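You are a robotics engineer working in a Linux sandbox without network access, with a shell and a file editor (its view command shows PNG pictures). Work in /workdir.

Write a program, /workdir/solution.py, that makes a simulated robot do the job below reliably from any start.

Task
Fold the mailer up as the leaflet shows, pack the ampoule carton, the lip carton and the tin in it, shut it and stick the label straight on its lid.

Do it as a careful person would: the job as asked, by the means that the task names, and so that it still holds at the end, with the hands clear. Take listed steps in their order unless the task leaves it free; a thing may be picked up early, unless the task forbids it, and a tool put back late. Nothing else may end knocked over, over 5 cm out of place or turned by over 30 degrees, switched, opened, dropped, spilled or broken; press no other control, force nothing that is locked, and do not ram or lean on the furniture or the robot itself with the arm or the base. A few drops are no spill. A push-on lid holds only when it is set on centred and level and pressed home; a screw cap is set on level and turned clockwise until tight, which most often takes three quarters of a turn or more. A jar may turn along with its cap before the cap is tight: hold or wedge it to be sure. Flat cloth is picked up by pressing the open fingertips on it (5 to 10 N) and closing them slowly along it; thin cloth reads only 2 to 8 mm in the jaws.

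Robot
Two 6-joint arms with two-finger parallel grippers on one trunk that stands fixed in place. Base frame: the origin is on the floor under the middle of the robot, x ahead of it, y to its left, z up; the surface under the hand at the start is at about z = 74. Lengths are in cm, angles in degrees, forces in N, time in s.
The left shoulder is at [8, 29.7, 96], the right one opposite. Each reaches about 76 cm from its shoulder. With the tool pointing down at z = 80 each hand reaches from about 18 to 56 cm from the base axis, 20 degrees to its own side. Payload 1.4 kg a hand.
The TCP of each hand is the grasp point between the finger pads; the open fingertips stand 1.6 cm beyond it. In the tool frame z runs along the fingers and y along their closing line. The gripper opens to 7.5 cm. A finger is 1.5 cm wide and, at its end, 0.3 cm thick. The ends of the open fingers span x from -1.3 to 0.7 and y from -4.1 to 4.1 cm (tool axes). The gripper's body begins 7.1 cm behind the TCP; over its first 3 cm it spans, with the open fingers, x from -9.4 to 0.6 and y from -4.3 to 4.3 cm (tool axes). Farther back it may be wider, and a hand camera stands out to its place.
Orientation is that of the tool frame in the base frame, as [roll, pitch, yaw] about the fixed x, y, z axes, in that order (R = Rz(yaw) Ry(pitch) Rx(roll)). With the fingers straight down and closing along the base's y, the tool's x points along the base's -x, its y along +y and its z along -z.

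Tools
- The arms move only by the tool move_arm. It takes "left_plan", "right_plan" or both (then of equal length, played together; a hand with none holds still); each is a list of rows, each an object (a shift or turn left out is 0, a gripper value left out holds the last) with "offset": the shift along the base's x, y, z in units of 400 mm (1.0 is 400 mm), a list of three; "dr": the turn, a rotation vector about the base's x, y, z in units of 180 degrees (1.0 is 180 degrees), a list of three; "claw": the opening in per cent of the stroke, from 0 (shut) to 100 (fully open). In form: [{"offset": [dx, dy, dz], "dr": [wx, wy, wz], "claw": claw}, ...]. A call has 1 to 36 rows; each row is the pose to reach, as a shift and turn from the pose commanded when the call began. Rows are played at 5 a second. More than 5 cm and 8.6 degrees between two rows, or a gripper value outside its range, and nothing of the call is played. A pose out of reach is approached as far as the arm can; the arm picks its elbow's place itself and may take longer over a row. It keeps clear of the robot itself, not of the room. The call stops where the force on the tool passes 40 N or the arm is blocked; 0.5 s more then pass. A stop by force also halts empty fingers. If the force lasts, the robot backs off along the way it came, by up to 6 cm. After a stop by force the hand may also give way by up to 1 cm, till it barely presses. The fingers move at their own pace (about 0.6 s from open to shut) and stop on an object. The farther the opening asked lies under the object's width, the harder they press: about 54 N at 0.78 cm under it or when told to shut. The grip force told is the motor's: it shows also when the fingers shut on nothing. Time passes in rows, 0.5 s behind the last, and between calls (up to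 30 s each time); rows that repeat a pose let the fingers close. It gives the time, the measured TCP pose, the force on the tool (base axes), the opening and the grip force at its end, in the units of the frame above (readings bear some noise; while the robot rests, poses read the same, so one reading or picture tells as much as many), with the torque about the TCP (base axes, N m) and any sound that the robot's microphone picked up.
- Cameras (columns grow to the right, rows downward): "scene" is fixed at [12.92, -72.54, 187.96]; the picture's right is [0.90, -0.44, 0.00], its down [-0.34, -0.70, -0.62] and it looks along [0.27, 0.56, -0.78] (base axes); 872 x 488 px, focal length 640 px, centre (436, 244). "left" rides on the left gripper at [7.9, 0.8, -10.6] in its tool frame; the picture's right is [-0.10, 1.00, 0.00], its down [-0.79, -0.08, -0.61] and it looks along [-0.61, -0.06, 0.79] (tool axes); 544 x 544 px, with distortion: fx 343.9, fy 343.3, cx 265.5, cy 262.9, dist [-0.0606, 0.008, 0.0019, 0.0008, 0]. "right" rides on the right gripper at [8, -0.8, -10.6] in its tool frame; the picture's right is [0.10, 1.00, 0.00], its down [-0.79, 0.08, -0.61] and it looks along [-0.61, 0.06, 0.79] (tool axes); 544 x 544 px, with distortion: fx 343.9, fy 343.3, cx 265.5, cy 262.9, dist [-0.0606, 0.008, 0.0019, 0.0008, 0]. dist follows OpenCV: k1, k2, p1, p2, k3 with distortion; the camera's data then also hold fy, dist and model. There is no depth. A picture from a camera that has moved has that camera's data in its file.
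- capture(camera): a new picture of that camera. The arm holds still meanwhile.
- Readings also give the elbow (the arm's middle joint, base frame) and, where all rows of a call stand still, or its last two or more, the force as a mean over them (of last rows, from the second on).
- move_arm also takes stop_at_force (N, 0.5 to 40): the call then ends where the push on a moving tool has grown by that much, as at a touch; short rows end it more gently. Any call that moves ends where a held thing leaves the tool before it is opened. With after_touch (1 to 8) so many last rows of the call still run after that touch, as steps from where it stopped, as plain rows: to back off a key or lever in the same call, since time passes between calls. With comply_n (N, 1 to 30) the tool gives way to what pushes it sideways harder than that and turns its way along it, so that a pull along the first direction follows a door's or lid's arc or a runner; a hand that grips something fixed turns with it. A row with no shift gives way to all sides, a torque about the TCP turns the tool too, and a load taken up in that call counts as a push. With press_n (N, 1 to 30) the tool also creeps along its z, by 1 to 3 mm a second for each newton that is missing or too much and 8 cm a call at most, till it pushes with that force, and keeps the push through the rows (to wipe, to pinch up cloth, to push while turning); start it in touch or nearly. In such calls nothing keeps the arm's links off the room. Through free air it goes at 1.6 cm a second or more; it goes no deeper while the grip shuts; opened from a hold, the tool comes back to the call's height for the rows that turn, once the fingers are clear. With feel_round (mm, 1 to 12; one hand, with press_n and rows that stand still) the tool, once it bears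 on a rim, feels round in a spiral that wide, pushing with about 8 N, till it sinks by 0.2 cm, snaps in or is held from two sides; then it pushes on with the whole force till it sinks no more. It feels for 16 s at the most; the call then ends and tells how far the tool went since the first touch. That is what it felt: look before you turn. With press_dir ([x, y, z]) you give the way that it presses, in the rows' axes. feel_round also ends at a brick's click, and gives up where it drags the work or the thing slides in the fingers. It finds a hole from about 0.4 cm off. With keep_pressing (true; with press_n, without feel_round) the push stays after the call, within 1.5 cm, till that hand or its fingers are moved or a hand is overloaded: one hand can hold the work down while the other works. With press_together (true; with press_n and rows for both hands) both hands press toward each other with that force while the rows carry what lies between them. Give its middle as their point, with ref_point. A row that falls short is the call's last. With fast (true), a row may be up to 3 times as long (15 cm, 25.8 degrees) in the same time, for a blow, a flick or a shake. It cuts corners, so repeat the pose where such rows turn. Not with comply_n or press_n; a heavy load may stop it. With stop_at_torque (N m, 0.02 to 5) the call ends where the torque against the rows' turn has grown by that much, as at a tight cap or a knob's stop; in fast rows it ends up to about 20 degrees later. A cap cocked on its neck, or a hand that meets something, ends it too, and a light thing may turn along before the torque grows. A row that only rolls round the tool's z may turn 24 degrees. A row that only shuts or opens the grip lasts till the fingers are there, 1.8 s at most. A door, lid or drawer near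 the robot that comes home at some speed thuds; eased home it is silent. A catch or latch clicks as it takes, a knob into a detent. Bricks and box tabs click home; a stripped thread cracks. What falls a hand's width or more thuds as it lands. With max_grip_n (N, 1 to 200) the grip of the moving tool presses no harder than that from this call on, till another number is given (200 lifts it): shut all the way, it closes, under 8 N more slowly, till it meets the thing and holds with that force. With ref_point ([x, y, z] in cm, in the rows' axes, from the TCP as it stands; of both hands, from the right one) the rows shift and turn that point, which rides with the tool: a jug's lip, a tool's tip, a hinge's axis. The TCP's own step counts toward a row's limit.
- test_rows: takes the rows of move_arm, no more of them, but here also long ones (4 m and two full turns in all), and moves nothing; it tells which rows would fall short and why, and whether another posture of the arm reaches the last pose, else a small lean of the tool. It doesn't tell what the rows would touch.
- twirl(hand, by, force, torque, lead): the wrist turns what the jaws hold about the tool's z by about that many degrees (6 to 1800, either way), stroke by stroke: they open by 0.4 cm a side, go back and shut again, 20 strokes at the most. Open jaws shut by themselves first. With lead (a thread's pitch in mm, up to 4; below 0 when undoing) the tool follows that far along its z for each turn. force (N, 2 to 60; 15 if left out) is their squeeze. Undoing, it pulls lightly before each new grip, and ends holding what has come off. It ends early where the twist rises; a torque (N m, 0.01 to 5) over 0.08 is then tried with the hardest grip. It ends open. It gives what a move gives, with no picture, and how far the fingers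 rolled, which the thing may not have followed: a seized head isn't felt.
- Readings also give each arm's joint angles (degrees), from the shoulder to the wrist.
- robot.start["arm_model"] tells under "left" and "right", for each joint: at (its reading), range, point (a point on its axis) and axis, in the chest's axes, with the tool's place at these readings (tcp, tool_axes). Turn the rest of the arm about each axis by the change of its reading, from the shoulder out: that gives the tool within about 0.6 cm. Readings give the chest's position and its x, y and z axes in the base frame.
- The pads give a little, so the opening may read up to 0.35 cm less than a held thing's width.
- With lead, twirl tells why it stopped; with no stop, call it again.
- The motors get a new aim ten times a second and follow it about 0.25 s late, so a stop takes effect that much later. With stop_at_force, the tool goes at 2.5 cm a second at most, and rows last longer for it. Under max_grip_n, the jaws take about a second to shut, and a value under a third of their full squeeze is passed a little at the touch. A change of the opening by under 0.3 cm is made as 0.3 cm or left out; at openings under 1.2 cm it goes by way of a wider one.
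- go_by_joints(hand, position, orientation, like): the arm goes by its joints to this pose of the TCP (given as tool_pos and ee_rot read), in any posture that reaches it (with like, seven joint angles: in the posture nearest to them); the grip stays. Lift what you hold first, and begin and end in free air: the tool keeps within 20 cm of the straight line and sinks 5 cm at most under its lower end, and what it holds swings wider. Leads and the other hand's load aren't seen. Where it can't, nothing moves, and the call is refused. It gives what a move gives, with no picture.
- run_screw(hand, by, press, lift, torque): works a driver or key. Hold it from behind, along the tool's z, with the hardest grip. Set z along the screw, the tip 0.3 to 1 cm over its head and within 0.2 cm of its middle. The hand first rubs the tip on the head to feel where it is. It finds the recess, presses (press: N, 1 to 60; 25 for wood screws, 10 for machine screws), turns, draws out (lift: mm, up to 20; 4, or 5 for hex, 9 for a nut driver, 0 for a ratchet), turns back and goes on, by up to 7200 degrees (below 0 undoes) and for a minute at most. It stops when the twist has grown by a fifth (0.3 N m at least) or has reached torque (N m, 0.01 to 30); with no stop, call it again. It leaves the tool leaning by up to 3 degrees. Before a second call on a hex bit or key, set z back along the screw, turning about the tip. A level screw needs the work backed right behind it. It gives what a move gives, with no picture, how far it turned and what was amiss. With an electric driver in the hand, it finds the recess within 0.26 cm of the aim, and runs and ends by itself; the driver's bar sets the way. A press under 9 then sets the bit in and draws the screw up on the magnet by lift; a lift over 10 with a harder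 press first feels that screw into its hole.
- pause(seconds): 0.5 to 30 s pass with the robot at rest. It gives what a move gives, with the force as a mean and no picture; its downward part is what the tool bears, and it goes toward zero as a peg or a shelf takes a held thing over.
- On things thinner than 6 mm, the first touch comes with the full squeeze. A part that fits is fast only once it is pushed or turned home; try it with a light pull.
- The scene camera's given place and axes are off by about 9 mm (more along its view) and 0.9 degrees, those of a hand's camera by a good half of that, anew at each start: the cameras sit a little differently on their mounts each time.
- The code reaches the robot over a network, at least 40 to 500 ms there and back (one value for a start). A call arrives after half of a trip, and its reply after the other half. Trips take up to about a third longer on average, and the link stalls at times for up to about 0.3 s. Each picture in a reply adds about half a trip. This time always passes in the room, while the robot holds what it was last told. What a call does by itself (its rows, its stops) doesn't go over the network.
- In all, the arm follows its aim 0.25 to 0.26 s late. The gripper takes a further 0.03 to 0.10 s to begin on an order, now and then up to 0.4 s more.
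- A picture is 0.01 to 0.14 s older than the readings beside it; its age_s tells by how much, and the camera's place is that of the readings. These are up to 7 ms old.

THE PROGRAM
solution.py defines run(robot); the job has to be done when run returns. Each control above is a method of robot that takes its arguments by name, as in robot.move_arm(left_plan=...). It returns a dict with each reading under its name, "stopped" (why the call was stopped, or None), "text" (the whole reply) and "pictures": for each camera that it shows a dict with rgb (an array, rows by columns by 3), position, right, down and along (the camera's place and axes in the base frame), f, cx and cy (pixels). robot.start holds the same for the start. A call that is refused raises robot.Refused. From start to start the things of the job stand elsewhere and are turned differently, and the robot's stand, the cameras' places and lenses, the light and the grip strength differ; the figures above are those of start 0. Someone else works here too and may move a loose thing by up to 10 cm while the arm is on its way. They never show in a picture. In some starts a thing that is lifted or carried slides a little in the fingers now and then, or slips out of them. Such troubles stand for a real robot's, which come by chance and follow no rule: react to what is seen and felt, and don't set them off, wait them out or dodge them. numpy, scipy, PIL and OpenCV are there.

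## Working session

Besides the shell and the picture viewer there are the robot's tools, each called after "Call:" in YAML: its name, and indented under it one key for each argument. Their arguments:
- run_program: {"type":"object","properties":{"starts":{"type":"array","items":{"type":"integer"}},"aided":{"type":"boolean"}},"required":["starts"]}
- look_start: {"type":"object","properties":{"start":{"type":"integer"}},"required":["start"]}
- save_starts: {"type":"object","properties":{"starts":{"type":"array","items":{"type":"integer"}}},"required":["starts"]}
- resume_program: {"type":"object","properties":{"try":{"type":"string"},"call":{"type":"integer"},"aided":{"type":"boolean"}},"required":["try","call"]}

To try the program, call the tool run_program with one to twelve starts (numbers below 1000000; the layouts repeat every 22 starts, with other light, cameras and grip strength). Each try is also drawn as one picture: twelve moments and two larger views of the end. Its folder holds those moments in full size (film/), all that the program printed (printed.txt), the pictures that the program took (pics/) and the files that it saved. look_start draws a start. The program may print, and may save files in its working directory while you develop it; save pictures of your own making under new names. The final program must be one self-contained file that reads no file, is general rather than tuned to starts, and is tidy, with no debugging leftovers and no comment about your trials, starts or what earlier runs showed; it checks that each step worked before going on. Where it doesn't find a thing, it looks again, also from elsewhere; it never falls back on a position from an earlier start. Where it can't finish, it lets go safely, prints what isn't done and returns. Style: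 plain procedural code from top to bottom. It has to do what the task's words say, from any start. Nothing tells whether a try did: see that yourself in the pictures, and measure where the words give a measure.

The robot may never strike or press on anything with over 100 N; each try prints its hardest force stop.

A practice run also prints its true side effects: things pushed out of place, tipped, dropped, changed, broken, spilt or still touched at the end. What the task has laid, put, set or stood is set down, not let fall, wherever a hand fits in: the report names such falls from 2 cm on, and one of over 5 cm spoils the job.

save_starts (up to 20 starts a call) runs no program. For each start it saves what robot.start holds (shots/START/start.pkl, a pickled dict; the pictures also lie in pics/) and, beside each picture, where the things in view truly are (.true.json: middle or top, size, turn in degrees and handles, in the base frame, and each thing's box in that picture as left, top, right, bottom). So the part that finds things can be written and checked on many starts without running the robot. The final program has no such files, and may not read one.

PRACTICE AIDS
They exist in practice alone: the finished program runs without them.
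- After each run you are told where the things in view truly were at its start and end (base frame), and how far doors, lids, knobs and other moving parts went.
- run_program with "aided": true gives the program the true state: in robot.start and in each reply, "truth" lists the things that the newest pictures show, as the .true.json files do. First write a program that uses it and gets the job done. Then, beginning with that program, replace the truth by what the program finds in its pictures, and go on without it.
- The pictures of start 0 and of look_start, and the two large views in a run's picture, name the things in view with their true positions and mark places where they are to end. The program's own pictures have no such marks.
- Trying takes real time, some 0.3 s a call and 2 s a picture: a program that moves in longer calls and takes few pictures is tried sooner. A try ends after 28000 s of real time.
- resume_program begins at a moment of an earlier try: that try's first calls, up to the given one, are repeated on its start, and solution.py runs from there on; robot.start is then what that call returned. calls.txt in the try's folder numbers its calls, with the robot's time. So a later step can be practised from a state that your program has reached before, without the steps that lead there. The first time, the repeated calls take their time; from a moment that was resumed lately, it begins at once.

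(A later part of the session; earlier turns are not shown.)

```bash
cd /workdir; cat src/30_vision.py src/35_look.py
```

```text
# ---------------------------------------------------------------- pictures

# The table's colour, as the logarithms of red and of blue over green.
WOOD = np.array([0.15, -0.37])
FINGER_END = np.array([(-1.2, 0, -0.95), (-0.6, 0, 0), (0.5, 0, 0), (0.5, 0.3, 0), (0.5, 0.62, -1.3)])


def smoothed(image, sigma):
    return cv2.GaussianBlur(image, (0, 0), sigma)


def disc(radius):
    return cv2.getStructuringElement(cv2.MORPH_ELLIPSE, (2 * radius + 1,) * 2)


def view_of(hand, data):
    """A hand camera's picture without distortion, with its pixels sorted by colour."""
    given, wanted = (np.array([[data['f'], 0, data['cx']], [0, fy, data['cy']], [0, 0, 1]]) for fy in (data['fy'], data['f']))
    rgb = smoothed(cv2.undistort(data['rgb'], given, np.array(data['dist']), None, wanted).astype(np.float32), 1.2) + 2
    view = SimpleNamespace(hand=hand, rgb=rgb, bright=rgb.max(2), f=data['f'], centre=np.array([data['cx'], data['cy']]),
                           read={side: reading(side) for side in HANDS}, given=np.array(data['position']),
                           given_axes=Rotation.from_matrix(np.column_stack([data['right'], data['down'], data['along']])).as_matrix())
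    lit, chroma = view.bright > 35, np.log(rgb[..., ::2] / rgb[..., 1:2])
    wood = (view.bright > 55) & (length(chroma - WOOD) < 0.2)
    if wood.mean() > 0.1:
        S.cast[hand] = np.median(chroma[wood], 0) - WOOD
    warm, cool = (chroma - S.cast[hand]).transpose(2, 0, 1)
    view.colours = {'card': lit & (warm + cool > 0.15) & (warm > 0.17) & (warm < 0.85),
                    'wood': (view.bright > 45) & (warm + cool < -0.07) & (cool < -0.2) & (warm > 0.05),
                    'white': (view.bright > 90) & (abs(warm) < 0.17) & (abs(cool + 0.04) < 0.18),
                    'ampoule carton': lit & (cool - warm > 0.3) & (cool > 0.12),
                    'lip carton': lit & (warm > 0.65) & (cool > -0.15),
                    'tin': lit & (warm < -0.12) & (cool < -0.2)}
    place_camera(view)
    add_card_marks(view)
    return view


def place_camera(view):
    """Corrects the camera's given place by all that is known of the arm's error."""
    read = view.read[view.hand]
    view.tips = as_true(view.hand, read)
    turn = view.tips.R @ read.R.T
    view.eye = view.tips.p + turn @ (view.given - read.p) + view.tips.R @ S.mount[view.hand], turn @ view.given_axes


def eye_of(view, error):
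    """The camera's place and axes if the fingertips are shifted and turned by this much more."""
    turn = turned(error[3:6])
    return view.tips.p + error[:3] + turn @ (view.eye[0] - view.tips.p), turn @ view.eye[1]


def rays_of(view, eye, pixels):
    return np.c_[(pixels - view.centre) / view.f, np.ones(len(pixels))] @ eye[1].T


def projected(view, eye, points):
    """Pixels and depths."""
    local = (points - eye[0]) @ eye[1]
    return view.centre + view.f * local[:, :2] / np.maximum(local[:, 2:], 0.5), local[:, 2]


def on_level(view, pixels, height):
    rays = rays_of(view, view.eye, pixels)
    return view.eye[0] + rays * (TABLE + height - view.eye[0][2]) / np.minimum(rays[:, 2:], -0.02)


def in_sight(view, pixels):
    """Which of these pixels lie in the picture and surely do not show the robot."""
    rays = rays_of(view, view.eye, pixels)
    rays /= length(rays)[:, None]
    clear = ((pixels > 3) & (pixels < np.array(view.bright.shape[::-1]) - 4)).all(1)
    for hand, read in view.read.items():
        centres, radii = arm_balls(hand, joints_of(hand, [read]), [read.gap], S.error[hand])
        centres, radii = centres[0] - view.eye[0], radii + (0.55 if hand == view.hand else 1.2)
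        apart = length(centres) > radii + 0.3
        clear &= (rays @ centres[apart].T < np.sqrt(length(centres[apart]) ** 2 - radii[apart] ** 2)).all(1)
    return clear


def at_pixels(image, pixels):
    columns, rows = np.clip(np.round(pixels).astype(int), 0, np.array(image.shape[1::-1]) - 1).T
    return image[rows, columns]


def mount_error(view):
    """How far a hand's camera sits from its given place, in tool axes, from the outline of the open fingertips."""
    tips, eye = view.tips, view.eye
    points, normals = [], []
    for side in (-1, 1):
        corners = tips.p + (FINGER_END * (1, side, 1) + side * tips.gap / 2 * Y) @ tips.R.T
        pixels = projected(view, eye, corners)[0]
        for k in range(len(corners) - 1):
            normal = (pixels[k + 1] - pixels[k])[::-1] * (1, -1)
            points += [*np.linspace(corners[k], corners[k + 1], 8)[1:-1]]
            normals += [normal / length(normal) * np.sign(normal @ (pixels[k] - pixels.mean(0)))] * 6
    shade, best = np.log(view.bright), np.zeros(3)
    for step in (0.09, 0.02):
        shifts = best + step * np.array([*product(range(-14, 15), range(-14, 15), range(-16, 17, 2))]) @ eye[1].T
        pixels = projected(view, eye, (points - shifts[:, None]).reshape(-1, 3))[0].reshape(len(shifts), -1, 2)
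        outer, inner = (cv2.remap(shade, np.float32(pixels + side * np.array(normals)), None, cv2.INTER_LINEAR) for side in (2, -2))
        contrast = np.minimum((np.exp(outer - inner) - 1) / (np.exp(outer - inner) + 1), 0.9)
        best, found = shifts[contrast.mean(1).argmax()], contrast[contrast.mean(1).argmax()]
    return S.mount[view.hand] + best @ tips.R if np.percentile(found, 15) > 0.15 else None


def without_print(view):
    """The card in a picture, without the small patches of its colour that lie on white, as on the leaflet."""
    card = view.colours['card']
    count, labels = cv2.connectedComponents(card.astype(np.uint8))
    around = cv2.dilate(labels.astype(np.float32), disc(5)).astype(int)
    area, white, wood = (np.bincount(around[mask], minlength=count) for mask in (card, view.colours['white'], view.colours['wood']))
    return card & ((white <= wood) | (area > 0.3 * area.max()))[labels]


def add_card_marks(view):
    """Adds the card's edges (pixels and outward normals) and a grid of pixels that show card or bare table."""
    pink = smoothed(view.rgb @ np.float32([1, -2, 1]), 0.8)
    scale = 125 / np.maximum(cv2.dilate(pink, disc(4)), 14)
    slopes = [cv2.Sobel(pink, cv2.CV_32F, *order) * scale for order in ((1, 0), (0, 1))]
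    pixels = np.argwhere(cv2.Canny(*(slope.astype(np.int16) for slope in slopes), 60, 110, L2gradient=True))[::2, ::-1].astype(float)
    normals = -np.column_stack([at_pixels(slope, pixels) for slope in slopes])
    normals /= length(normals)[:, None]
    card = without_print(view)
    keep = at_pixels(card, pixels - 2 * normals) & at_pixels(card, pixels - 4 * normals) & in_sight(view, pixels)
    pixels, normals = pixels[keep], normals[keep]
    both = at_pixels(card, pixels + 3 * normals) & at_pixels(card, pixels + 6 * normals)
    view.edges, view.normals = np.vstack([pixels, pixels[both]]), np.vstack([normals, -normals[both]])
    grid = np.mgrid[4:card.shape[1]:8, 4:card.shape[0]:8].reshape(2, -1).T.astype(float)
    grid = grid[(at_pixels(card, grid) | at_pixels(view.colours['wood'], grid)) & in_sight(view, grid)]
    view.grid, view.on_card = grid, at_pixels(card, grid)


# ---------------------------------------------------------------- fitting the mailer to a picture

NAMES = list(PANELS)
CELL, CORNER = 0.05, np.array([-26, -14])


def flat_map():
    """The flat blank as a map that holds the number of the panel at each place, or -1."""
    image = np.full((900, 1040), -1, np.int16)
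    for number, outline in [*enumerate(panel.outline for panel in PANELS.values()), *((-1, slot) for slot in SLOTS)]:
        cv2.fillPoly(image, [np.round(8 * (outline - CORNER) / CELL).astype(np.int32)], number, shift=3)
    return image


FLAT_MAP = flat_map()


def panel_at(points):
    return at_pixels(FLAT_MAP, (points - CORNER) / CELL)


def rim_samples():
    """Points round the panels: panel, place, direction along the rim, and the panel beyond if it is a hinge."""
    rows = []
    for outline in [panel.outline for panel in PANELS.values()] + SLOTS:
        for a, b in zip(outline, np.roll(outline, -1, 0)):
            count = int(np.ceil(length(b - a) / 0.3))
            points = a + np.outer((np.arange(count) + 0.5) / count, b - a)
            for along in ((b - a) / length(b - a), (a - b) / length(b - a)):
                left = 0.09 * np.array([-along[1], along[0]])
                rows += [(inside, *p, *along, beyond) for p, inside, beyond in zip(points, panel_at(points + left), panel_at(points - left))
                         if inside >= 0 and inside != beyond]
    rows = np.unique(np.round(rows, 3), axis=0)
    return SimpleNamespace(panel=rows[:, 0].astype(int), place=rows[:, 1:3], along=rows[:, 3:5], beyond=rows[:, 5].astype(int))


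def hangs_on(name, root):
    return name == root or name is not None and hangs_on(PANELS[name].parent, root)


RIM = rim_samples()
CARRIED_BY = np.array([[hangs_on(name, root) for root in NAMES[1:]] for name in NAMES])
HINGES = np.array([[(*panel.hinge, 0), np.cross(panel.runs, Z)] for panel in PANELS.values()])


def posed(state, origin):
    """The panels' axes and origins, and the camera's place in each panel's frame. A state is the camera's error, the pose and the folds."""
    frames = panel_frames(dict(zip(NAMES[1:], state[9:])))
    axes = about(Z, state[8]) @ np.array([frames[name][0] for name in NAMES])
    origins = placed(state[6:9], [frames[name][1] for name in NAMES])
    return axes, origins, np.einsum('pij,pi->pj', axes, origin - origins)


def first_hit(axes, seen_from, rays):
    """After how many of its lengths each ray meets the card."""
    local = rays @ axes
    rise = np.where(abs(local[..., 2]) < 1e-6, 1e-6, local[..., 2])
    reach = (np.sign(seen_from[:, 2:]) * CARD / 2 - seen_from[:, 2:]) / rise
    met = panel_at((seen_from[:, None, :2] + reach[..., None] * local[..., :2]).reshape(-1, 2)).reshape(reach.shape)
    return np.where((met == np.arange(len(NAMES))[:, None]) & (reach > 0), reach, np.inf).min(0)


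def visible_rim(view, state):
    """The edges that the camera should see: pixels, outward normals, and how far they move outward with the state."""
    eye = eye_of(view, state)
    axes, origins, seen_from = posed(state, eye[0])
    face = np.sign(seen_from[:, 2])
    points = np.einsum('nij,nj->ni', axes[RIM.panel], np.c_[RIM.place, face[RIM.panel] * CARD / 2]) + origins[RIM.panel]
    pixels, depth = projected(view, eye, points)
    fold = state[8 + np.maximum(RIM.panel, RIM.beyond)]
    keep = (RIM.beyond < 0) | (abs(fold) > 25) & ((face[RIM.panel] * fold < 0) | (face[RIM.beyond] * fold < 0))
    keep &= (depth > 1.5) & (abs(pixels - view.centre) < 1.15 * view.centre).all(1)
    keep[keep] = first_hit(axes, seen_from, points[keep] - eye[0]) > 1 - 0.4 / depth[keep]
    points, pixels, depth, panel = points[keep], pixels[keep], depth[keep], RIM.panel[keep]
    outward = face[panel, None] * np.cross(np.einsum('nij,nj->ni', axes[panel, :, :2], RIM.along[keep]), eye[0] - points)
    normals = outward @ eye[1][:, :2]
    slope = outward * (view.f / depth / length(normals))[:, None]

    def turning(pivots):
        return np.radians(np.cross(points - pivots, slope))
    hinge_points, hinge_axes = np.einsum('pij,pkj->kpi', axes, HINGES)[:, 1:]
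    folding = np.einsum('pni,pi->np', turning((hinge_points + origins[1:])[:, None]), hinge_axes) * CARRIED_BY[panel]
    moves = np.c_[-slope, -turning(view.tips.p + state[:3]), slope[:, :2], turning(origins[0])[:, 2], folding]
    return pixels, normals / length(normals)[:, None], moves


def matched(view, state, scale):
    """For each edge in the picture: how far it lies outside its partner on the model, its weight, and the partner's moves."""
    pixels, normals, moves = visible_rim(view, state)
    if len(pixels) == 0 or len(view.edges) == 0:
        return np.zeros(0), np.zeros(0), np.zeros((0, len(state)))
    reach = 2.5 * scale + 6
    distance, partner = cKDTree(np.c_[pixels, reach * normals]).query(np.c_[view.edges, reach * view.normals])
    misses = ((view.edges - pixels[partner]) * normals[partner]).sum(1)
    return misses, 1 / (1 + (misses / scale) ** 2 + (distance / reach) ** 4) ** 2, moves[partner]


def stray_share(view, state):
    """The card that is seen outside the model and the table that is seen inside it, as a share of the card seen."""
    eye = eye_of(view, state)
    axes, _, seen_from = posed(state, eye[0])
    covered = np.isfinite(first_hit(axes, seen_from, rays_of(view, eye, view.grid)))
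    return (covered != view.on_card).sum() / max(view.on_card.sum(), 1)


def fitted(view, start, doubt, scales=(32, 32, 22, 16, 11, 8, 6, 4, 3, 2, 2)):
    """Moves the model's edges onto the picture's, from coarse to fine. Doubts are covariances."""
    state, held = start.copy(), np.linalg.inv(doubt)
    for scale in scales:
        misses, weights, moves = matched(view, state, scale)
        pull = moves.T * weights / (3 * scale) ** 2
        information = pull @ moves + held
        state += np.linalg.solve(information, pull @ misses + held @ (start - state))
    share, stray = weights.sum() / max(len(weights), 60), stray_share(view, state)
    return SimpleNamespace(state=state, doubt=np.linalg.inv(information), share=share, stray=stray, merit=share - stray)


# ---------------------------------------------------------------- following the mailer

# What is estimated together: the errors of both arms and the mailer's pose. S.doubt is its covariance.
PARTS = {'left': slice(0, 12), 'right': slice(12, 24), 'mailer': slice(24, 27)}
ARM_SPREAD = np.array([0.8, 0.8, 1.2, 3.5, 2, 3.5, 1.1, 0.8, 0.5, 0.6, 0.7, 0.4])
POSTURE_SPREAD = np.array([0.1, 0.1, 0.1, 0.22, 0.22, 0.22, 0, 0, 0])
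STILL, NUDGED, MOVED = (0.12, 0.12, 0.3), (1, 1, 4), (8, 8, 25)


def picture(hand):
    return view_of(hand, S.robot.capture(camera=hand)['pictures'][hand])


def bearing(hand, read):
    """How the error of fingertips that read like this, and the mailer's pose, depend on what is estimated."""
    q, tips = joints_of(hand, [read]), as_true(hand, read)
    p, R = tip_poses(hand, q + 0.01 * np.eye(6), S.error[hand])
    slopes = np.zeros((9, 27))
    slopes[:6, PARTS[hand]] = np.c_[np.c_[p - tips.p, turn_between(tips.R, R)].T / 0.01, np.eye(6)]
    slopes[6:, PARTS['mailer']] = np.eye(3)
    return slopes


def first_doubt():
    """The joints may be off by degrees, but the resting fingertips only by millimetres."""
    doubt = np.diag(np.r_[ARM_SPREAD, ARM_SPREAD, MOVED] ** 2)
    slopes = np.vstack([bearing(hand, reading(hand))[:3] for hand in HANDS])
    return doubt - doubt @ slopes.T @ np.linalg.solve(slopes @ doubt @ slopes.T + 0.35 ** 2 * np.eye(6), slopes @ doubt)


def best_fit(view, poses, guesses, spread):
    """Fits the mailer from each of these poses, and then from each guess at a fold."""
    place_camera(view)
    fit = SimpleNamespace(view=view, slopes=bearing(view.hand, view.read[view.hand]), all_doubt=S.doubt + np.diag(np.r_[np.zeros(24), spread] ** 2))
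    fit.prior = fit.slopes @ fit.all_doubt @ fit.slopes.T + np.diag(POSTURE_SPREAD ** 2)
    doubt = np.diag(np.r_[np.zeros(9), [14 if name in guesses else 3 for name in NAMES[1:]]] ** 2)
    doubt[:9, :9] = fit.prior

    def tried(pose, folds, **options):
        result = fitted(view, np.r_[np.zeros(6), pose, [folds[name] for name in NAMES[1:]]], doubt, **options)
        return result.merit, pose, folds, result
    folds = {**S.folds, **{name: angles[0] for name, angles in guesses.items()}}
    if len(poses) > 3:
        rough = sorted((tried(pose, folds, scales=(45, 32, 22, 14, 9)) for pose in poses), key=lambda t: -t[0])
        poses = [result.state[6:9] for *_, result in rough[:3]]
    best = max((tried(pose, folds) for pose in poses), key=lambda t: t[0])
    for name, angles in guesses.items():
        rival = max([best] + [tried(best[1], {**best[2], name: angle}) for angle in angles[1:]], key=lambda t: t[0])
        best = rival if rival[0] > best[0] + 0.012 else best
    vars(fit).update(vars(best[3]), pose=best[1], guessed=list(guesses))
    return fit


def learn(fit):
    """Takes a fit over into the estimates, if it explains its picture."""
    if fit.stray > 0.2 or fit.share < (0.3 if fit.stray > 0.05 else 0.15):
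        return False
    gain = fit.all_doubt @ fit.slopes.T @ np.linalg.inv(fit.prior)
    change = gain @ (fit.state[:9] - np.r_[np.zeros(6), fit.pose])
    S.doubt = fit.all_doubt - gain @ (fit.prior - fit.doubt[:9, :9]) @ gain.T
    S.mailer = np.r_[fit.state[6:8], wrap(fit.state[8] + 90) - 90]
    for hand in HANDS:
        aim = as_read(hand, S.aim[hand])
        S.error[hand] = S.error[hand] + change[PARTS[hand]]
        S.aim[hand] = as_true(hand, aim)
    for name, angle, variance in zip(NAMES[1:], fit.state[9:], np.diag(fit.doubt)[9:]):
        if name in fit.guessed or variance < 2:
            S.folds[name] = angle
    place_camera(fit.view)
    return True


def look(hand, guesses=None, spread=NUDGED):
    """Takes a picture and brings the mailer's pose and folds up to date.

    Guesses are angles that folds may have; the first holds unless the picture speaks for another.
    """
    view = picture(hand)
    if not learn(best_fit(view, [S.mailer], guesses or {}, spread)):
        raise Failed('the mailer is not as expected')
    return view


# ---------------------------------------------------------------- finding the other things

# Length, width and height, in the order of packing.
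GOODS = {'ampoule carton': (11.5, 5.2, 1.6), 'lip carton': (8.5, 4.6, 1.6), 'tin': (5.6, 5.6, 1.7)}
TRAY_FLOOR = 0.4
LABEL_HALF = np.array([3.0, 4.0])


def block(long, wide, low, high):
    return np.array([*product((-long / 2, long / 2), (-wide / 2, wide / 2), (low, high))])


LABEL_CORNERS = block(*2 * LABEL_HALF, -0.005, 0.005)


def patches(mask, least=150, thinnest=1):
    """The outlines of the patches in a mask, largest first."""
    mask = cv2.morphologyEx(cv2.morphologyEx(mask.astype(np.uint8), cv2.MORPH_OPEN, disc(1)), cv2.MORPH_CLOSE, disc(4))
    cv2.drawContours(mask, cv2.findContours(mask, cv2.RETR_EXTERNAL, cv2.CHAIN_APPROX_NONE)[0], -1, 1, cv2.FILLED)
    contours = cv2.findContours(cv2.morphologyEx(mask, cv2.MORPH_OPEN, disc(thinnest)), cv2.RETR_EXTERNAL, cv2.CHAIN_APPROX_NONE)[0]
    return [c[:, 0].astype(float) for c in sorted(contours, key=cv2.contourArea, reverse=True) if cv2.contourArea(c) > least]


def outside_of(corners, pixels):
    """How many pixels each of these lies outside the convex hull of the corners."""
    hull = corners[cv2.convexHull(np.float32(corners), returnPoints=False)[:, 0]]
    normals = (np.roll(hull, -1, 0) - hull)[:, ::-1] * (1, -1)
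    normals /= np.maximum(length(normals), 1e-9)[:, None]
    return (pixels @ normals.T - (hull * normals).sum(1)).max(1) + 0.5


def own_outline(view, patch):
    """The points of a patch's outline that may be a convex body's own, and not those of print, glare or what hides it."""
    return patch[(outside_of(patch, patch) > -2) & in_sight(view, patch)]


def misses_of(view, corners, pixels):
    """How many pixels each of these lies off a convex body's outline. The body's sides may be too dark to tell."""
    shown = projected(view, view.eye, corners)[0]
    return np.maximum(outside_of(shown, pixels), 0) + np.minimum(outside_of(shown[1::2], pixels), 0)


def fitted_body(view, corners, patch):
    """The pose on the table of a convex body with this outline, and the share of a whole outline that bears it out.

    The corners are listed in pairs: one of the underside, and the one above it.
    """
    pixels, place = own_outline(view, patch), on_level(view, patch.mean(0)[None], corners[1, 2])[0]
    if len(pixels) < 30:
        return None, 0
    slack = max(2.2, 0.2 * view.f / length(place - view.eye[0]))

    def misses(pose):
        return misses_of(view, placed(pose, corners), pixels) * 2.2 / slack
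    fits = [least_squares(misses, (*place[:2], yaw), x_scale=(1, 1, 10), loss='soft_l1', max_nfev=20) for yaw in (0, 45, 90, 135)]
    pose = least_squares(misses, min(fits, key=lambda fit: fit.cost).x, x_scale=(1, 1, 10), loss='cauchy', max_nfev=20).x
    whole = cv2.arcLength(cv2.convexHull(np.float32(projected(view, view.eye, placed(pose, corners))[0])), True)
    return pose, ((abs(misses(pose)) < 2.2).sum() - (misses(pose) > 5).sum()) / (0.9 * whole)


def find_label(views):
    """The label is a white rectangle at the feeder's height, with the dark feeder round it. It faces the robot."""
    found = [(0.35, None)]
    inside, around = ([(u, v, FEEDER_TOP) for u, v in spots] for spots in (product((-2, 0, 2), (0, 2, 3)), product((-4.3, 4.3), (1, 3, 5.5))))
    for view in views:
        for patch in patches(view.colours['white'], 600, 6)[:8]:
            pose, share = fitted_body(view, LABEL_CORNERS + FEEDER_TOP * Z, patch)
            if share > 0.35:
                pose[2] = wrap(pose[2] + 90, 180) - 90
                light, dark = (np.median(at_pixels(view.bright, projected(view, view.eye, placed(pose, spots))[0])) for spots in (inside, around))
                if dark < 0.6 * light:
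                    found.append((share, pose))
    pose = max(found, key=lambda pair: pair[0])[1]
    if pose is not None:
        S.places.update(label=pose, feeder=np.r_[placed(pose, (0, 4.3, 0))[:2], pose[2]])
    return pose is not None


def body_of(name, level):
    long, wide, high = GOODS[name]
    if long > wide:
        return block(long, wide, level, level + high)
    return np.array([(*np.multiply(cos_sin(angle), wide / 2), z) for angle in range(0, 360, 15) for z in (level, level + high)])


def find_good(views, name, level=TRAY_FLOOR):
    """The pose of one of the goods, told by its colour, or None. Glare may part it in two."""
    found = [(None, 0.4)]
    for view in views:
        parts = patches(view.colours[name])[:2]
        found += [fitted_body(view, body_of(name, level), patch) for patch in parts + [np.vstack(parts) for _ in parts[1:]]]
    return max(found, key=lambda pair: pair[1])[0]


# ---------------------------------------------------------------- looking over the table

# The table as a grid of square centimetres.
TABLE_CELLS = np.stack(np.meshgrid(np.arange(10, 100), np.arange(-70, 70), [TABLE]), -1)[:, :, 0]
# Where the hands look from: place of the right hand, and its lean, forward tilt, yaw and spin.
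LOOKOUTS = [((33, -33, 26), (0, 6, 0, 0)), ((32, -15, 26), (15, 5, 10, 0)), ((36, -15, 22), (15, 0, 0, 90))]
FURTHER_LOOKOUTS = [((36, -46, 26), (0, 12, 0, 0)), ((36, -22, 30), (-15, 22, 0, 0))]


def map_table(views):
    """Finds the table's front edge, the places where something stands on it, and the room round them."""
    cells = TABLE_CELLS.reshape(-1, 3)
    free, taken = np.zeros((2, len(cells)))
    for view in views:
        pixels, depth = projected(view, view.eye, cells)
        seen = in_sight(view, pixels) & (depth > 5)
        axes, _, seen_from = posed(np.r_[np.zeros(6), S.mailer, [S.folds[name] for name in NAMES[1:]]], view.eye[0])
        hidden = np.isfinite(first_hit(axes, seen_from, cells - view.eye[0]))
        wood = at_pixels(view.colours['wood'], pixels)
        free += seen & wood
        taken += seen & ~wood & ~hidden
    free, taken = (image.reshape(TABLE_CELLS.shape[:2]) for image in (free, taken))
    ahead = TABLE_CELLS[0, :, 0]
    bare = (free > 3 * taken)[25:-25].sum(0) > 0.6 * (free + taken > 0)[25:-25].sum(0) + 5
    S.edge = ahead[bare.argmax()]
    clutter = cv2.morphologyEx(np.uint8((taken > 4 * free) & (ahead > S.edge + 1)), cv2.MORPH_OPEN, np.ones((3, 3), np.uint8))
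    S.clutter = TABLE_CELLS[clutter > 0]
    S.room = cv2.distanceTransform(1 - clutter, cv2.DIST_L2, 5) - cv2.distanceTransform(clutter, cv2.DIST_L2, 5) - 0.5 + clutter


def room_at(points):
    return at_pixels(S.room, points[:, :2] - TABLE_CELLS[0, 0, :2])


def search_poses(view):
    """Poses round the middle of the card in a picture, in all turns."""
    height = mailer_points(S.folds)[:, 2].mean() - TABLE
    points = on_level(view, view.grid[view.on_card], height)
    middle = np.average(points, 0, length(points - view.eye[0]) ** 3)
    own = (mailer_points(S.folds).mean(0) - placed(S.mailer, np.zeros(3))) @ about(Z, S.mailer[2])
    return [np.r_[(middle - about(Z, yaw) @ own)[:2], yaw] for yaw in range(0, 360, 15)]


def look_from(lookouts):
    views = []
    for (x, y, z), posture in lookouts:
        arrive({hand: at(hand, (-y, x, z), tool(*posture), FULL_GAP * (hand not in S.held), pose=(0, 0, -90)) for hand in HANDS})
        views += [picture(hand) for hand in HANDS]
    return views


def find_mailer(views, unsure=()):
    """Searches these views for the mailer, and for the angles of the folds that are unsure. Tells whether it was found."""
    found = False
    for view in sorted(views, key=lambda view: -len(view.edges)):
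        place_camera(view)
        if len(view.edges) > 150:
            guesses = {name: (S.folds[name], *range(-30 if 'ear' in name else 0, 121, 30)) for name in unsure}
            fit = best_fit(view, [S.mailer], guesses, STILL if found else MOVED)
            if not found and fit.merit < 0.55:
                fit = max(fit, best_fit(view, search_poses(view), guesses, MOVED), key=lambda fit: fit.merit)
            found |= learn(fit)
    return found


def survey():
    """Looks over the table from several places. This also tells how far the hands and their cameras are off."""
    S.views = []
    for lookouts in (LOOKOUTS, FURTHER_LOOKOUTS):
        S.views += look_from(lookouts)
        for hand in HANDS:
            if not S.mount[hand].any():
                errors = [error for error in (mount_error(view) for view in S.views if view.hand == hand) if error is not None]
                S.mount[hand] = np.median(errors, 0) if errors else S.mount[hand]
        found = find_mailer(S.views, S.unsure)
        for view in S.views:
            place_camera(view)
        if found and (find_label([view for view in S.views if view.hand == 'right']) or 'label' in S.places):
            return map_table(S.views)
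    raise Failed('the label is not to be seen' if found else 'the mailer is not to be seen')
```

```bash
cd /workdir; cat src/40_fold.py src/42_slide.py
```

```text
# ---------------------------------------------------------------- laying the blank straight

BEST_X = 38.5
# Inner corners of the blank that face each other, with room for a fingertip of the left and of the right hand.
CORNER_PAIRS = np.array([np.multiply(pair, (side, 1, 1))[::order] for side, order in product((1, -1), (1, -1)) for pair in (
    [(15.7, -6.25, 0), (-15.7, 6.25, 0)], [(9.35, 23.45, 0), (-15.7, -6.25, 0)], [(9.35, 23.45, 0), (0, -12, 0)])])


def cramped(pose, room, us, vs):
    return max(room - room_at(placed(pose, [*product(us, vs, [0])])).min(), 0)


def far_off(pose, hand, place, most):
    return max(length((at(hand, (*place, 0), TOOL_DOWN, pose=pose).p - shoulder(hand))[:2]) - most, 0)


def too_near(pose, least, us, v):
    """By how much these places lie too near the robot's body."""
    return max(least - placed(pose, [(u, v, 0) for u in us])[:, 0].min(), 0)


def wrung(pose, hand, place, R):
    """By how much a hand that works in this posture comes too near its joints' limits, or stretches its arm."""
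    q = joints_of(hand, [at(hand, place, R, pose=pose)], S.error[hand])
    return max(12 - limit_margin(q), 0) ** 2 / 7 + 0.25 * max(50 - q[0, 2], 0)


def askew(pose):
    return 0.5 * abs(pose[0] - BEST_X) + 0.15 * abs(pose[1]) + 0.15 * abs(pose[2] + 90)


# Costs for a pose of the mailer that leaves too little room for a piece of work, or puts it out of reach.

def unfit_for_front_wall(pose):
    """The blank lies either with room for a finger before the wall, or with the wall over the table's edge."""
    x = max(S.edge + (8.5 if S.edge >= 29.5 else 15.5), BEST_X)
    return (3 * max(abs(pose[0] - x) - 0.3, 0) + 0.7 * max(abs(wrap(pose[2] + 90)) - 1, 0) + far_off(pose, 'left', (4, 4), 49)
            + far_off(pose, 'right', (0, -8), 45) + 2 * max(2 - blank_room(pose), 0))


def unfit_for_front_ears(pose):
    return 3 * too_near(pose, 31, (-EAR_U, EAR_U), -6) + 2 * cramped(pose, 2, (-16, 16, 22), (-11, -6))


def unfit_for_back_ears(pose):
    return (3 * cramped(pose, 3, (-17, 18, 24), (5, 12))
            + sum(2 * far_off(pose, hand, (16, 8.5), 50) + 2 * far_off(pose, hand, (4, 4), 53) for hand in HANDS))


def unfit_for_left_wall(pose):
    return (3 * cramped(pose, 5, [-FLAP_U], (-3, 0, 3)) + 3 * far_off(pose, 'right', (EAR_U, 10.5), 46.5)
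            + 2 * far_off(pose, 'left', (3, 0), 52) + 3 * too_near(pose, 36.5, (-26, -FLOOR_U), 0)
            + wrung(pose, 'left', (9, ROLL_V, 7), tool(63, ROLL_TILT)))


def unfit_for_right_wall(pose):
    return (3 * cramped(pose, 4, (26, 31, 36), (-5, 0, 5, 9)) + 2 * far_off(pose, 'left', (3, 0), 47)
            + 2 * far_off(pose, 'right', (FLOOR_U, 3), 50) + 3 * too_near(pose, 36.5, (-FLOOR_U, 26), 0)
            + wrung(pose, 'right', (9, ROLL_V, 7), tool(63, ROLL_TILT)))


def unfit_for_lid(pose):
    postures = [(hand, (19, 8.5, 15.5), tool(60, spin=90)) for hand in HANDS]
    postures += [('right', (6, 9, 27), tool(52, spin=90)), ('left', (2, 5.5, 22), about(X, -8) @ tool(35, spin=90))]
    return (0.8 * max(35 - abs(S.places['label'][1] - pose[1]), 0) + 3 * too_near(pose, 36.5, (-FLOOR_U, FLOOR_U), 0)
            + sum(wrung(pose, *posture) for posture in postures))


def blank_room(pose):
    return room_at(placed(pose, BLANK_OUTLINE)).min()


def next_pose(goal):
    """Where the next drag should take the blank: nearer to the goal, clear of the other things, on the table."""
    turn = wrap(goal[2] - S.mailer[2])
    goal = np.r_[goal[:2], S.mailer[2] + turn]
    rooms = [blank_room(pose) for pose in np.linspace(S.mailer, goal, 6)]
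    if abs(turn) <= 15 or abs(turn) <= 50 and min(rooms) > min(rooms[0], rooms[-1], 2.5) - 1:
        return goal
    turn /= max(np.ceil(abs(turn) / 48), 2)

    def cost(pose):
        total = 0.2 * length(pose[:2] - goal[:2]) + 0.2 * awkwardness(drag_tracks(CORNER_PAIRS, pose)).min()
        for passed in np.linspace(S.mailer, pose, 5)[1:]:
            nearest = placed(passed, BLANK_OUTLINE)[:, 0].min()
            total += 2 * max(3 - blank_room(passed), 0) + max(S.edge - 9 - nearest, 0) + max(11 - nearest, 0)
        return total
    shifts = np.arange(-12.5, 12.6, 1.25)
    return min((np.array([goal[0] + dx, goal[1] + dy, S.mailer[2] + turn]) for dx, dy in product(shifts, shifts)), key=cost)


def drag_tracks(pairs, target):
    """The ways of these pairs of corners over the table, by step, pair and hand."""
    return np.array([placed(pose, pairs) for pose in np.linspace(S.mailer, target, 6)])


def awkwardness(tracks):
    reach = np.maximum(length(tracks[..., :2] - [(37, 14), (37, -14)]) - 5, 0) ** 2 / 10
    off_table = np.maximum(max(S.edge + 2.5, 23.5) - tracks[..., 0], 0)
    blocked = np.maximum(4 - room_at(tracks.reshape(-1, 3)), 0).reshape(reach.shape)
    blocked = blocked + np.maximum(17 - length(tracks[..., :2] - S.places['feeder'][:2]), 0)
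    crossed = np.maximum(12 - (tracks[..., 0, 1] - tracks[..., 1, 1]), 0)
    return (reach + 9 * off_table + 3 * blocked).max(0).sum(1) + 3 * crossed.max(0)


def drag_ways(hand, pair, target, lean, forward, yaw):
    """A shut finger comes down beside the blank, slides into its corner and takes that along, pushing toward the other hand."""
    R, k = tool(lean, forward, yaw), HANDS.index(hand)
    tracks, mirrored = drag_tracks(pair, target), about(Z, -90) * (OUTWARD[hand], 1, 0)
    first, last = (placed(pose, pair[k] + 1.1 * np.sign(pair[k])) for pose in (S.mailer, target))
    ahead, across = np.gradient(tracks[:, k], axis=0) @ mirrored, (tracks[:, 1 - k] - tracks[:, k]) @ mirrored
    squeezes = 4.5 * across / length(across)[:, None] - 4 * Z
    pushes = squeezes + 2 * ahead / np.maximum(length(ahead), 0.15)[:, None]
    steps = [(first, 9, 0 * Z), (first, 1.5, 0 * Z), (first, 0, 0 * Z), (first, 0, -4 * Z), (tracks[0, k], 0, squeezes[0]),
             *((p, 0, push) for p, push in zip(tracks[:, k], pushes)), (tracks[-1, k], 0, squeezes[-1]), (last, 0.2, 0 * Z), (last, 1, 0 * Z)]
    return [at(hand, (0, 0, dip(R) + z), R, push=push, pose=(*p[:2], -90)) for p, z, push in steps]


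def drag(target):
    """The hands take the flat blank between two of its inner corners and slide it to the target pose.

    They go a little farther than that, for the play that the fingers have in the corners.
    """
    pair = CORNER_PAIRS[awkwardness(drag_tracks(CORNER_PAIRS, target)).argmin()]
    target = target + (target - S.mailer) / max(length(placed(target, pair) - placed(S.mailer, pair)).mean(), 0.5)
    postures, other = {}, None
    for hand in HANDS:
        postures[hand] = choose(hand, lambda **posture: drag_ways(hand, pair, target, **posture), obstacles(), other,
                                lean=(5, 12, -3, 20), forward=(5, 12, -3, 20, -10, 28), yaw=(0, 20, 40, 70))
        other = swept(hand, drag_ways(hand, pair, target, **postures[hand]))
    arrive({hand: drag_ways(hand, pair, target, **postures[hand])[0] for hand in HANDS})
    for hand in HANDS:
        look(hand)
    plans = {hand: drag_ways(hand, pair, target, **postures[hand]) for hand in HANDS}
    together({hand: ways[:2] for hand, ways in plans.items()}, 3, settle=0)
    together({hand: ways[2:4] for hand, ways in plans.items()}, 0.6, settle=0)
    if move({hand: ways[4:] for hand, ways in plans.items()}, 1.0, settle=0):
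        S.mailer = target
    together({hand: [shifted(S.aim[hand], 9 * Z)] for hand in HANDS}, 3, settle=0)


def lay_straight():
    poses = [np.array([x, y, -90]) for x, y in product(np.arange(36, 50, 0.5), np.arange(-22, 22, 1.0))]
    goal = min(poses, key=lambda pose: unfit_for_front_wall(pose) + 0.3 * (unfit_for_back_ears(pose) + unfit_for_left_wall(pose) + askew(pose)))
    for tries in range(9):
        if unfit_for_front_wall(S.mailer) < unfit_for_front_wall(goal) + 2.5 + 0.5 * tries:
            return
        drag(next_pose(goal))
        if not find_mailer([picture(hand) for hand in HANDS]) and not find_mailer(look_from(LOOKOUTS[1:2])):
            raise Failed('the blank was lost from sight')
    raise Failed('the blank could not be laid straight')


# ---------------------------------------------------------------- creasing flaps that lie on the table

def hold_down(hand, places, avoid, sweeps=(), push=(0, 0, -21)):
    """Presses the mailer on the table with the shut fingers, out of the way of the other hand's waypoints."""
    def make(place, lean, forward, turn):
        R = tool(lean, forward, *turn)
        return [at(hand, (*place, z + CARD + dip(R)), R, push=share * np.array(push)) for z, share in ((9, 0), (1.8, 0), (-0.1, 0), (-0.1, 1))]
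    chosen = choose(hand, make, obstacles(sweeps=sweeps), swept(OTHER[hand], avoid), place=places, lean=(20, 30, 10, 40, 48),
                    forward=(10, 0, 20, -10, -20), turn=((0, 0), (0, 45), (0, 90), (0, 20), (-25, 0), (25, 0), (25, 90), (-50, 0)))
    arrive({hand: make(**chosen)[0], OTHER[hand]: avoid[0]})
    look(hand)
    ways = make(**chosen)
    stroke(hand, ways[:2], cm=3, settle=0)
    stroke(hand, ways[2:], cm=0.7)


def let_go(hand):
    here = S.aim[hand]
    stroke(hand, [shifted(here, 0.3 * Z), shifted(here, 8.5 * Z)], cm=2.5, settle=0)


# The height of an edge that a finger can get under.
RAISED = 1.3
# A flap that lies on the table: a point of its hinge, the way it runs from there and how far.
Flap = namedtuple('Flap', 'hinge runs span')


def round_hinge(flap, angle, radius, behind=0.45, lowest=0.5):
    """The place just behind the flap's outer face at this angle and distance from its hinge."""
    c, s = cos_sin(angle)
    place = flap.hinge + flap.runs * (radius * c + behind * s)
    return place + Z * max(CARD / 2 + radius * s - behind * c, lowest)


def leaning(flap, R, lean):
    return about(np.cross(flap.runs, Z), -lean) @ R


def pry_ways(hand, flap, R, floor=0.0, edge=0.0):
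    """The upright finger meets the table beside the flap, pushes on its edge and lifts it by friction."""
    def beside(out, z, inward=0, down=0):
        return at(hand, flap.hinge + flap.runs * (flap.span + 0.3 + out) + z * Z, R, push=-inward * flap.runs - down * Z)
    lift = []
    for angle in np.linspace(0, 48, 4):
        c, s = cos_sin(angle)
        lift.append(at(hand, flap.hinge + flap.runs * (0.3 + edge + flap.span * c) + Z * (floor + 0.3 + flap.span * s), R,
                       push=-7.5 * (c * flap.runs + 0.3 * s * Z)))
    return SimpleNamespace(over=[beside(1.3, 9), beside(1.3, 3)], touch=[beside(1.3, dip(R)), beside(1.3, dip(R) - 0.1, down=6)],
                           push=[beside(1.3, floor, 2, 4), beside(0, floor, 10, 4), beside(0, floor, 7.5, 3)], lift=lift,
                           leave=[beside(0.5, 0.75 * flap.span + 0.5), beside(1.8, 0.6 * flap.span)])


def joined(parts):
    return [way for ways in vars(parts).values() for way in ways]


def pry(hand, flap, R):
    ways = pry_ways(hand, flap, R)
    stroke(hand, ways.over[1:] + ways.touch, cm=0.8)
    floor = tip_on_mailer(hand)[2]
    stroke(hand, pry_ways(hand, flap, R, floor).push, cm=0.6)
    edge = np.clip((tip_on_mailer(hand) - flap.hinge) @ flap.runs - flap.span - 0.3, -0.8, 0.8)
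    ways = pry_ways(hand, flap, R, floor, edge)
    stroke(hand, ways.lift, cm=1.6, settle=0)
    stroke(hand, ways.leave + ways.over[1:], cm=2)


def pry_up(hand, name, flap, postures, hold_places, then=(), sweeps=()):
    """Lifts a flap's edge off the table while the other hand holds the blank down, clear also of the waypoints that follow."""
    R = choose(hand, lambda R: joined(pry_ways(hand, flap, R)), obstacles(without=[name]), None, R=postures)['R']
    hold_down(OTHER[hand], hold_places, [*joined(pry_ways(hand, flap, R)), *then], sweeps)
    stroke(hand, pry_ways(hand, flap, R).over, cm=3)
    look(hand, spread=STILL)
    for _ in range(5):
        if edge_height(name) < RAISED:
            pry(hand, flap, R)
            look(hand, {name: (S.folds[name], 16)})
    if edge_height(name) < RAISED:
        raise Failed(f'the {name} did not come off the table')


def scoop_ways(hand, flap, R, leans):
    """The leaning finger gets under the raised edge and carries the flap round its hinge until it lies flat."""
    def way(angle, distance, push=(0, 0, 0)):
        tilted = leaning(flap, R, np.interp(angle, (0, 70), leans))
        return at(hand, round_hinge(flap, angle, distance, lowest=dip(tilted) + 0.15), tilted, push=push)
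    span, radius = flap.span, 3.5
    return SimpleNamespace(
        enter=[way(30, span + 3), way(0, span + 1.5), way(0, span - 0.6), way(20, span - 0.9), way(40, span - 1.4)],
        carry=[way(angle, radius) for angle in np.linspace(60, 172, 8)] + [way(175, radius, -4 * Z)],
        leave=[way(150, radius), way(120, radius), way(95, radius + 0.5), way(72, span + 0.5), way(62, span + 4)])


# Ways to pry up the front wall: the push, and the hand's lean, yaw and forward tilt at first, in between and for the lift.
ROCKING = (8.5, (-3, 14, 8), (28, 14, 8), (28, -4, 20))
WIDE_ROCKING = (9, (-3, 24, 3), (30, 24, 3), (30, -4, 20))
RUBBING = (11, (0, 0, 2), (8, 0, 2), (8, 0, 2))


def front_wall_pry_ways(u, manner=ROCKING, floor=0.0, edge=0.0):
    """The pad of one open finger meets the wall's edge. Rocked on its corner, the finger becomes a ramp under that edge."""
    def way(radius, z, inward, down, posture, gap=6):
        lean, yaw, forward = posture
        R = about(Z, -yaw) @ about(X, forward) @ tool(lean, spin=90)
        place = (u + 0.55 * (1 - cos_sin(lean)[0]), -FLOOR_V - radius, z + 0.5 * abs(R[2, 0]))
        return at('right', place, R, gap, inward * Y - down * Z, finger=-Y)
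    push, first, rocked, ramp = manner
    lift = [way(edge + WALL * c - 0.1, floor - 0.7 + WALL * s, push * (1 - 0.45 * s), -2 * s, ramp, 6 - 3 * s)
            for c, s in map(cos_sin, range(14, 71, 14))]
    return SimpleNamespace(
        over=[way(8.2, 9, 0, 0, rocked), way(8.2, 3, 0, 0, rocked), way(8.2, 1.2, 0, 0, first)], touch=[way(8.2, 0.1, 0, 0, first), way(8.2, 0, 0, 6, first)],
        push=[way(8.2, floor, 2, 4, first), way(6.9, floor, push + 1, 4, first), way(6.9, floor, push, 4, first)],
        rock=[way(WALL + edge, floor, push, 3, posture) for posture in (rocked, ramp)], lift=lift,
        leave=[way(5, 7, 0, 0, ramp, 3.2), way(8.2, 9, 0, 0, rocked)])


def pry_front_wall(u, manner):
    ways = front_wall_pry_ways(u, manner)
    stroke('right', ways.over, cm=3, settle=0)
    stroke('right', ways.touch, cm=0.7)
    floor = tip_on_mailer('right')[2] - ways.touch[1].p[2] + TABLE
    stroke('right', front_wall_pry_ways(u, manner, floor).push, cm=0.6)
    edge = np.clip((S.aim['right'].p - as_true('right', reading('right')).p) @ about(Z, S.mailer[2])[:, 1], -0.8, 0.8)
    ways = front_wall_pry_ways(u, manner, floor, edge)
    stroke('right', ways.rock, settle=0)
    stroke('right', ways.lift, settle=0)
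    stroke('right', ways.leave, cm=2)


def front_wall_fold_ways(u, lean, forward):
    """The shut fingers carry the raised wall over until it nearly lies on the floor, so that it springs back to upright."""
    def way(angle, radius=5.0, force=0.0):
        c, s = cos_sin(angle)
        place = round_hinge(Flap(np.array([u, -FLOOR_V, 0]), -Y, WALL), angle, radius)
        return at('right', place, tool(lean, np.interp(radius, (5, 8), (28, forward)), spin=90), push=force * (s * Y + c * Z))
    return SimpleNamespace(enter=[way(50, 12), way(20, 8.5), way(15, 6.5), way(40, 5.8, 3)],
                           carry=[way(angle, force=angle / 20) for angle in (60, 80, 100, 120, 140, 158, 171)] + [way(171, force=13)],
                           leave=[way(171, force=6), way(150, force=4), way(120, force=2), way(95), way(80), way(70, 8), way(70, 11)])


def fold_front_wall():
    """The fingers keep beside the wall's notch, and the left hand holds the floor about in line with their push."""
    parts = S.unsure = ['front wall', 'left front ear', 'right front ear']
    if S.folds['front wall'] < 14:
        lay_straight()
    u = min((2.4, -2.4, -4, -6), key=lambda u: abs(placed(S.mailer, (u, 0, 0))[1]))
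    chosen = choose('right', lambda **choice: joined(front_wall_fold_ways(**choice)), obstacles(without=parts), None,
                    u=(u + 4.5 if u > -3 else -3.6,), lean=(28, 20), forward=(18, 10, 3))
    path = joined(front_wall_pry_ways(u)) + joined(front_wall_fold_ways(**chosen))
    hold_down('left', [(-u + side, v) for side, v in ((0, 3.8), (1.2, 4.7), (2.4, 4.7))], path, [{'front wall': 90}], (0, -4, -22))
    look('right')
    for manner in (ROCKING, WIDE_ROCKING, RUBBING, ROCKING, RUBBING):
        if S.folds['front wall'] < 14 and abs(wrap(S.mailer[2] + 90)) < 15:
            pry_front_wall(u, manner)
            look('right', {'front wall': (S.folds['front wall'], 15, 33)})
    if S.folds['front wall'] < 14:
        raise Failed('the front wall did not come off the table')
    ways = front_wall_fold_ways(**chosen)
    stroke('right', ways.enter[:2], cm=2.5, settle=0)
    stroke('right', ways.enter[2:] + ways.carry, settle=4)
    stroke('right', ways.leave, cm=1.6)
    look('right', {'front wall': (60, 88), 'left front ear': (-38,), 'right front ear': (-38,)})
    let_go('left')


# ---------------------------------------------------------------- holding and sliding the mailer by its walls

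def latched(hand):
    """A side wall stays upright only when its tabs are in."""
    return S.folds[hand + ' outer wall'] > 75


def side_of(hand):
    return [f'{hand} {name}' for name in ('outer wall', 'wall top', 'inner wall', 'front ear', 'back ear')]


def pinch(hand, name, force=200):
    grip(hand, 0, force, wait=0.2)
    if reading(hand).gap < 0.1:
        raise Failed(f'the {hand} hand missed the {name}')


def release(hand, gap=3, back=7):
    stroke(hand, [shifted(S.aim[hand], 0)], settle=0)
    grip(hand, gap)
    stroke(hand, [shifted(S.aim[hand], back * Z)], cm=2.5, settle=0)


def hold_front_wall(hand, avoid):
    """Takes the front wall from above, sets it a little short of upright and presses it on the table."""
    def make(u, lean):
        R = about(X, 4) @ tool(lean, spin=90)
        return [at(hand, (u, -FLOOR_V - 0.25, z), R, gap, (0, 0, -down))
                for z, gap, down in ((10, 4, 0), (7, 4, 0), (4.5, 3, 0), (4.5, 0, 0), (4.5, 0, 14))]
    chosen = choose(hand, make, obstacles(without=['front wall']), swept(OTHER[hand], avoid), u=(3.5, 5, 6.2), lean=(15, 25, 35))
    arrive({hand: make(**chosen)[0], OTHER[hand]: avoid[0]})
    look(hand)
    ways = make(**chosen)
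    stroke(hand, ways[:3], cm=2.5)
    pinch(hand, 'front wall')
    stroke(hand, ways[4:])


def hold_side_wall(hand, avoid):
    """Pinches a finished side wall from above and presses it on the table."""
    def make(forward, lean):
        return [at(hand, (FLOOR_U - 0.35, -0.5, z), tool(lean, forward), gap, (0, 0, -down))
                for z, gap, down in ((10.5, 3.4, 0), (7.5, 3.4, 0), (2.8, 3.4, 0), (2.8, 0, 0), (2.8, 0, 10))]
    chosen = choose(hand, make, obstacles(without=side_of(hand)), swept(OTHER[hand], avoid), forward=(28, 24, 20, 34), lean=(0, 5))
    arrive({hand: make(**chosen)[0], OTHER[hand]: avoid[0]})
    look(hand)
    ways = make(**chosen)
    stroke(hand, ways[:3], cm=2)
    pinch(hand, 'side wall')
    stroke(hand, ways[4:])


def moved(way, pose, target):
    """A waypoint that has gone along with the mailer from one pose to another."""
    turn = about(Z, target[2] - pose[2])
    return Way(placed(target, np.zeros(3)) + turn @ (way.p - placed(pose, np.zeros(3))), turn @ way.R, turn @ way.push, way.gap)


def slide_box(target):
    """Slides the mailer toward the target pose by a wall that stands."""
    hand = 'left' if target[1] + S.mailer[1] > 0 or latched('left') and not latched('right') else 'right'
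    (hold_side_wall if latched(hand) else hold_front_wall)(hand, [parked(OTHER[hand], S.aim[OTHER[hand]].gap)])
    held, target = S.aim[hand]._replace(push=-2 * Z), np.r_[target[:2], S.mailer[2] + np.clip(wrap(target[2] - S.mailer[2]), -30, 30)]
    stroke(hand, [held, moved(held, S.mailer, target)])
    S.mailer = target
    release(hand)
    look(hand)


def make_room(unfit, *later, strokes=()):
    """Unless it lies well enough, slides the mailer to where it suits the next work and, if that can be, the later work.

    Each of the strokes of the next work is a hand and the lists of waypoints that it may choose from.
    """
    frames, cloud, first = panel_frames(S.folds), obstacles(without=NAMES[1:]), S.mailer
    outline = np.vstack([along_outline(panel.outline, 3) @ frames[name][0][:, :2].T + frames[name][1] for name, panel in PANELS.items()])
    poses = np.array([*product(np.arange(BEST_X - 2, BEST_X + 6), np.arange(-21, 25, 1.5), (-110, -100, -90, -80, -70))])

    def rough(pose):
        return (unfit(pose) + 3 * max(1.5 - room_at(placed(pose, outline)).min(), 0) + 0.5 * max(abs(wrap(pose[2] + 90)) - 20, 0)
                + 4 * too_near(pose, S.edge + (0 if latched('right') else 2), (-FLOOR_U, FLOOR_U), -FLOOR_V))

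    def hampered(pose):
        return sum(min(trouble(hand, [moved(way, first, pose) for way in ways], cloud, None) for ways in options) for hand, options in strokes)
    for bearable in (3, 6):
        cost = rough(S.mailer) + hampered(S.mailer)
        if cost > bearable:
            best = cheapest(poses, lambda pose: rough(pose) + min(0.4 * sum(other(pose) for other in later), 4) + askew(pose), hampered, 150)[0]
            if cost > rough(best) + hampered(best) + bearable:
                slide_box(best)
```

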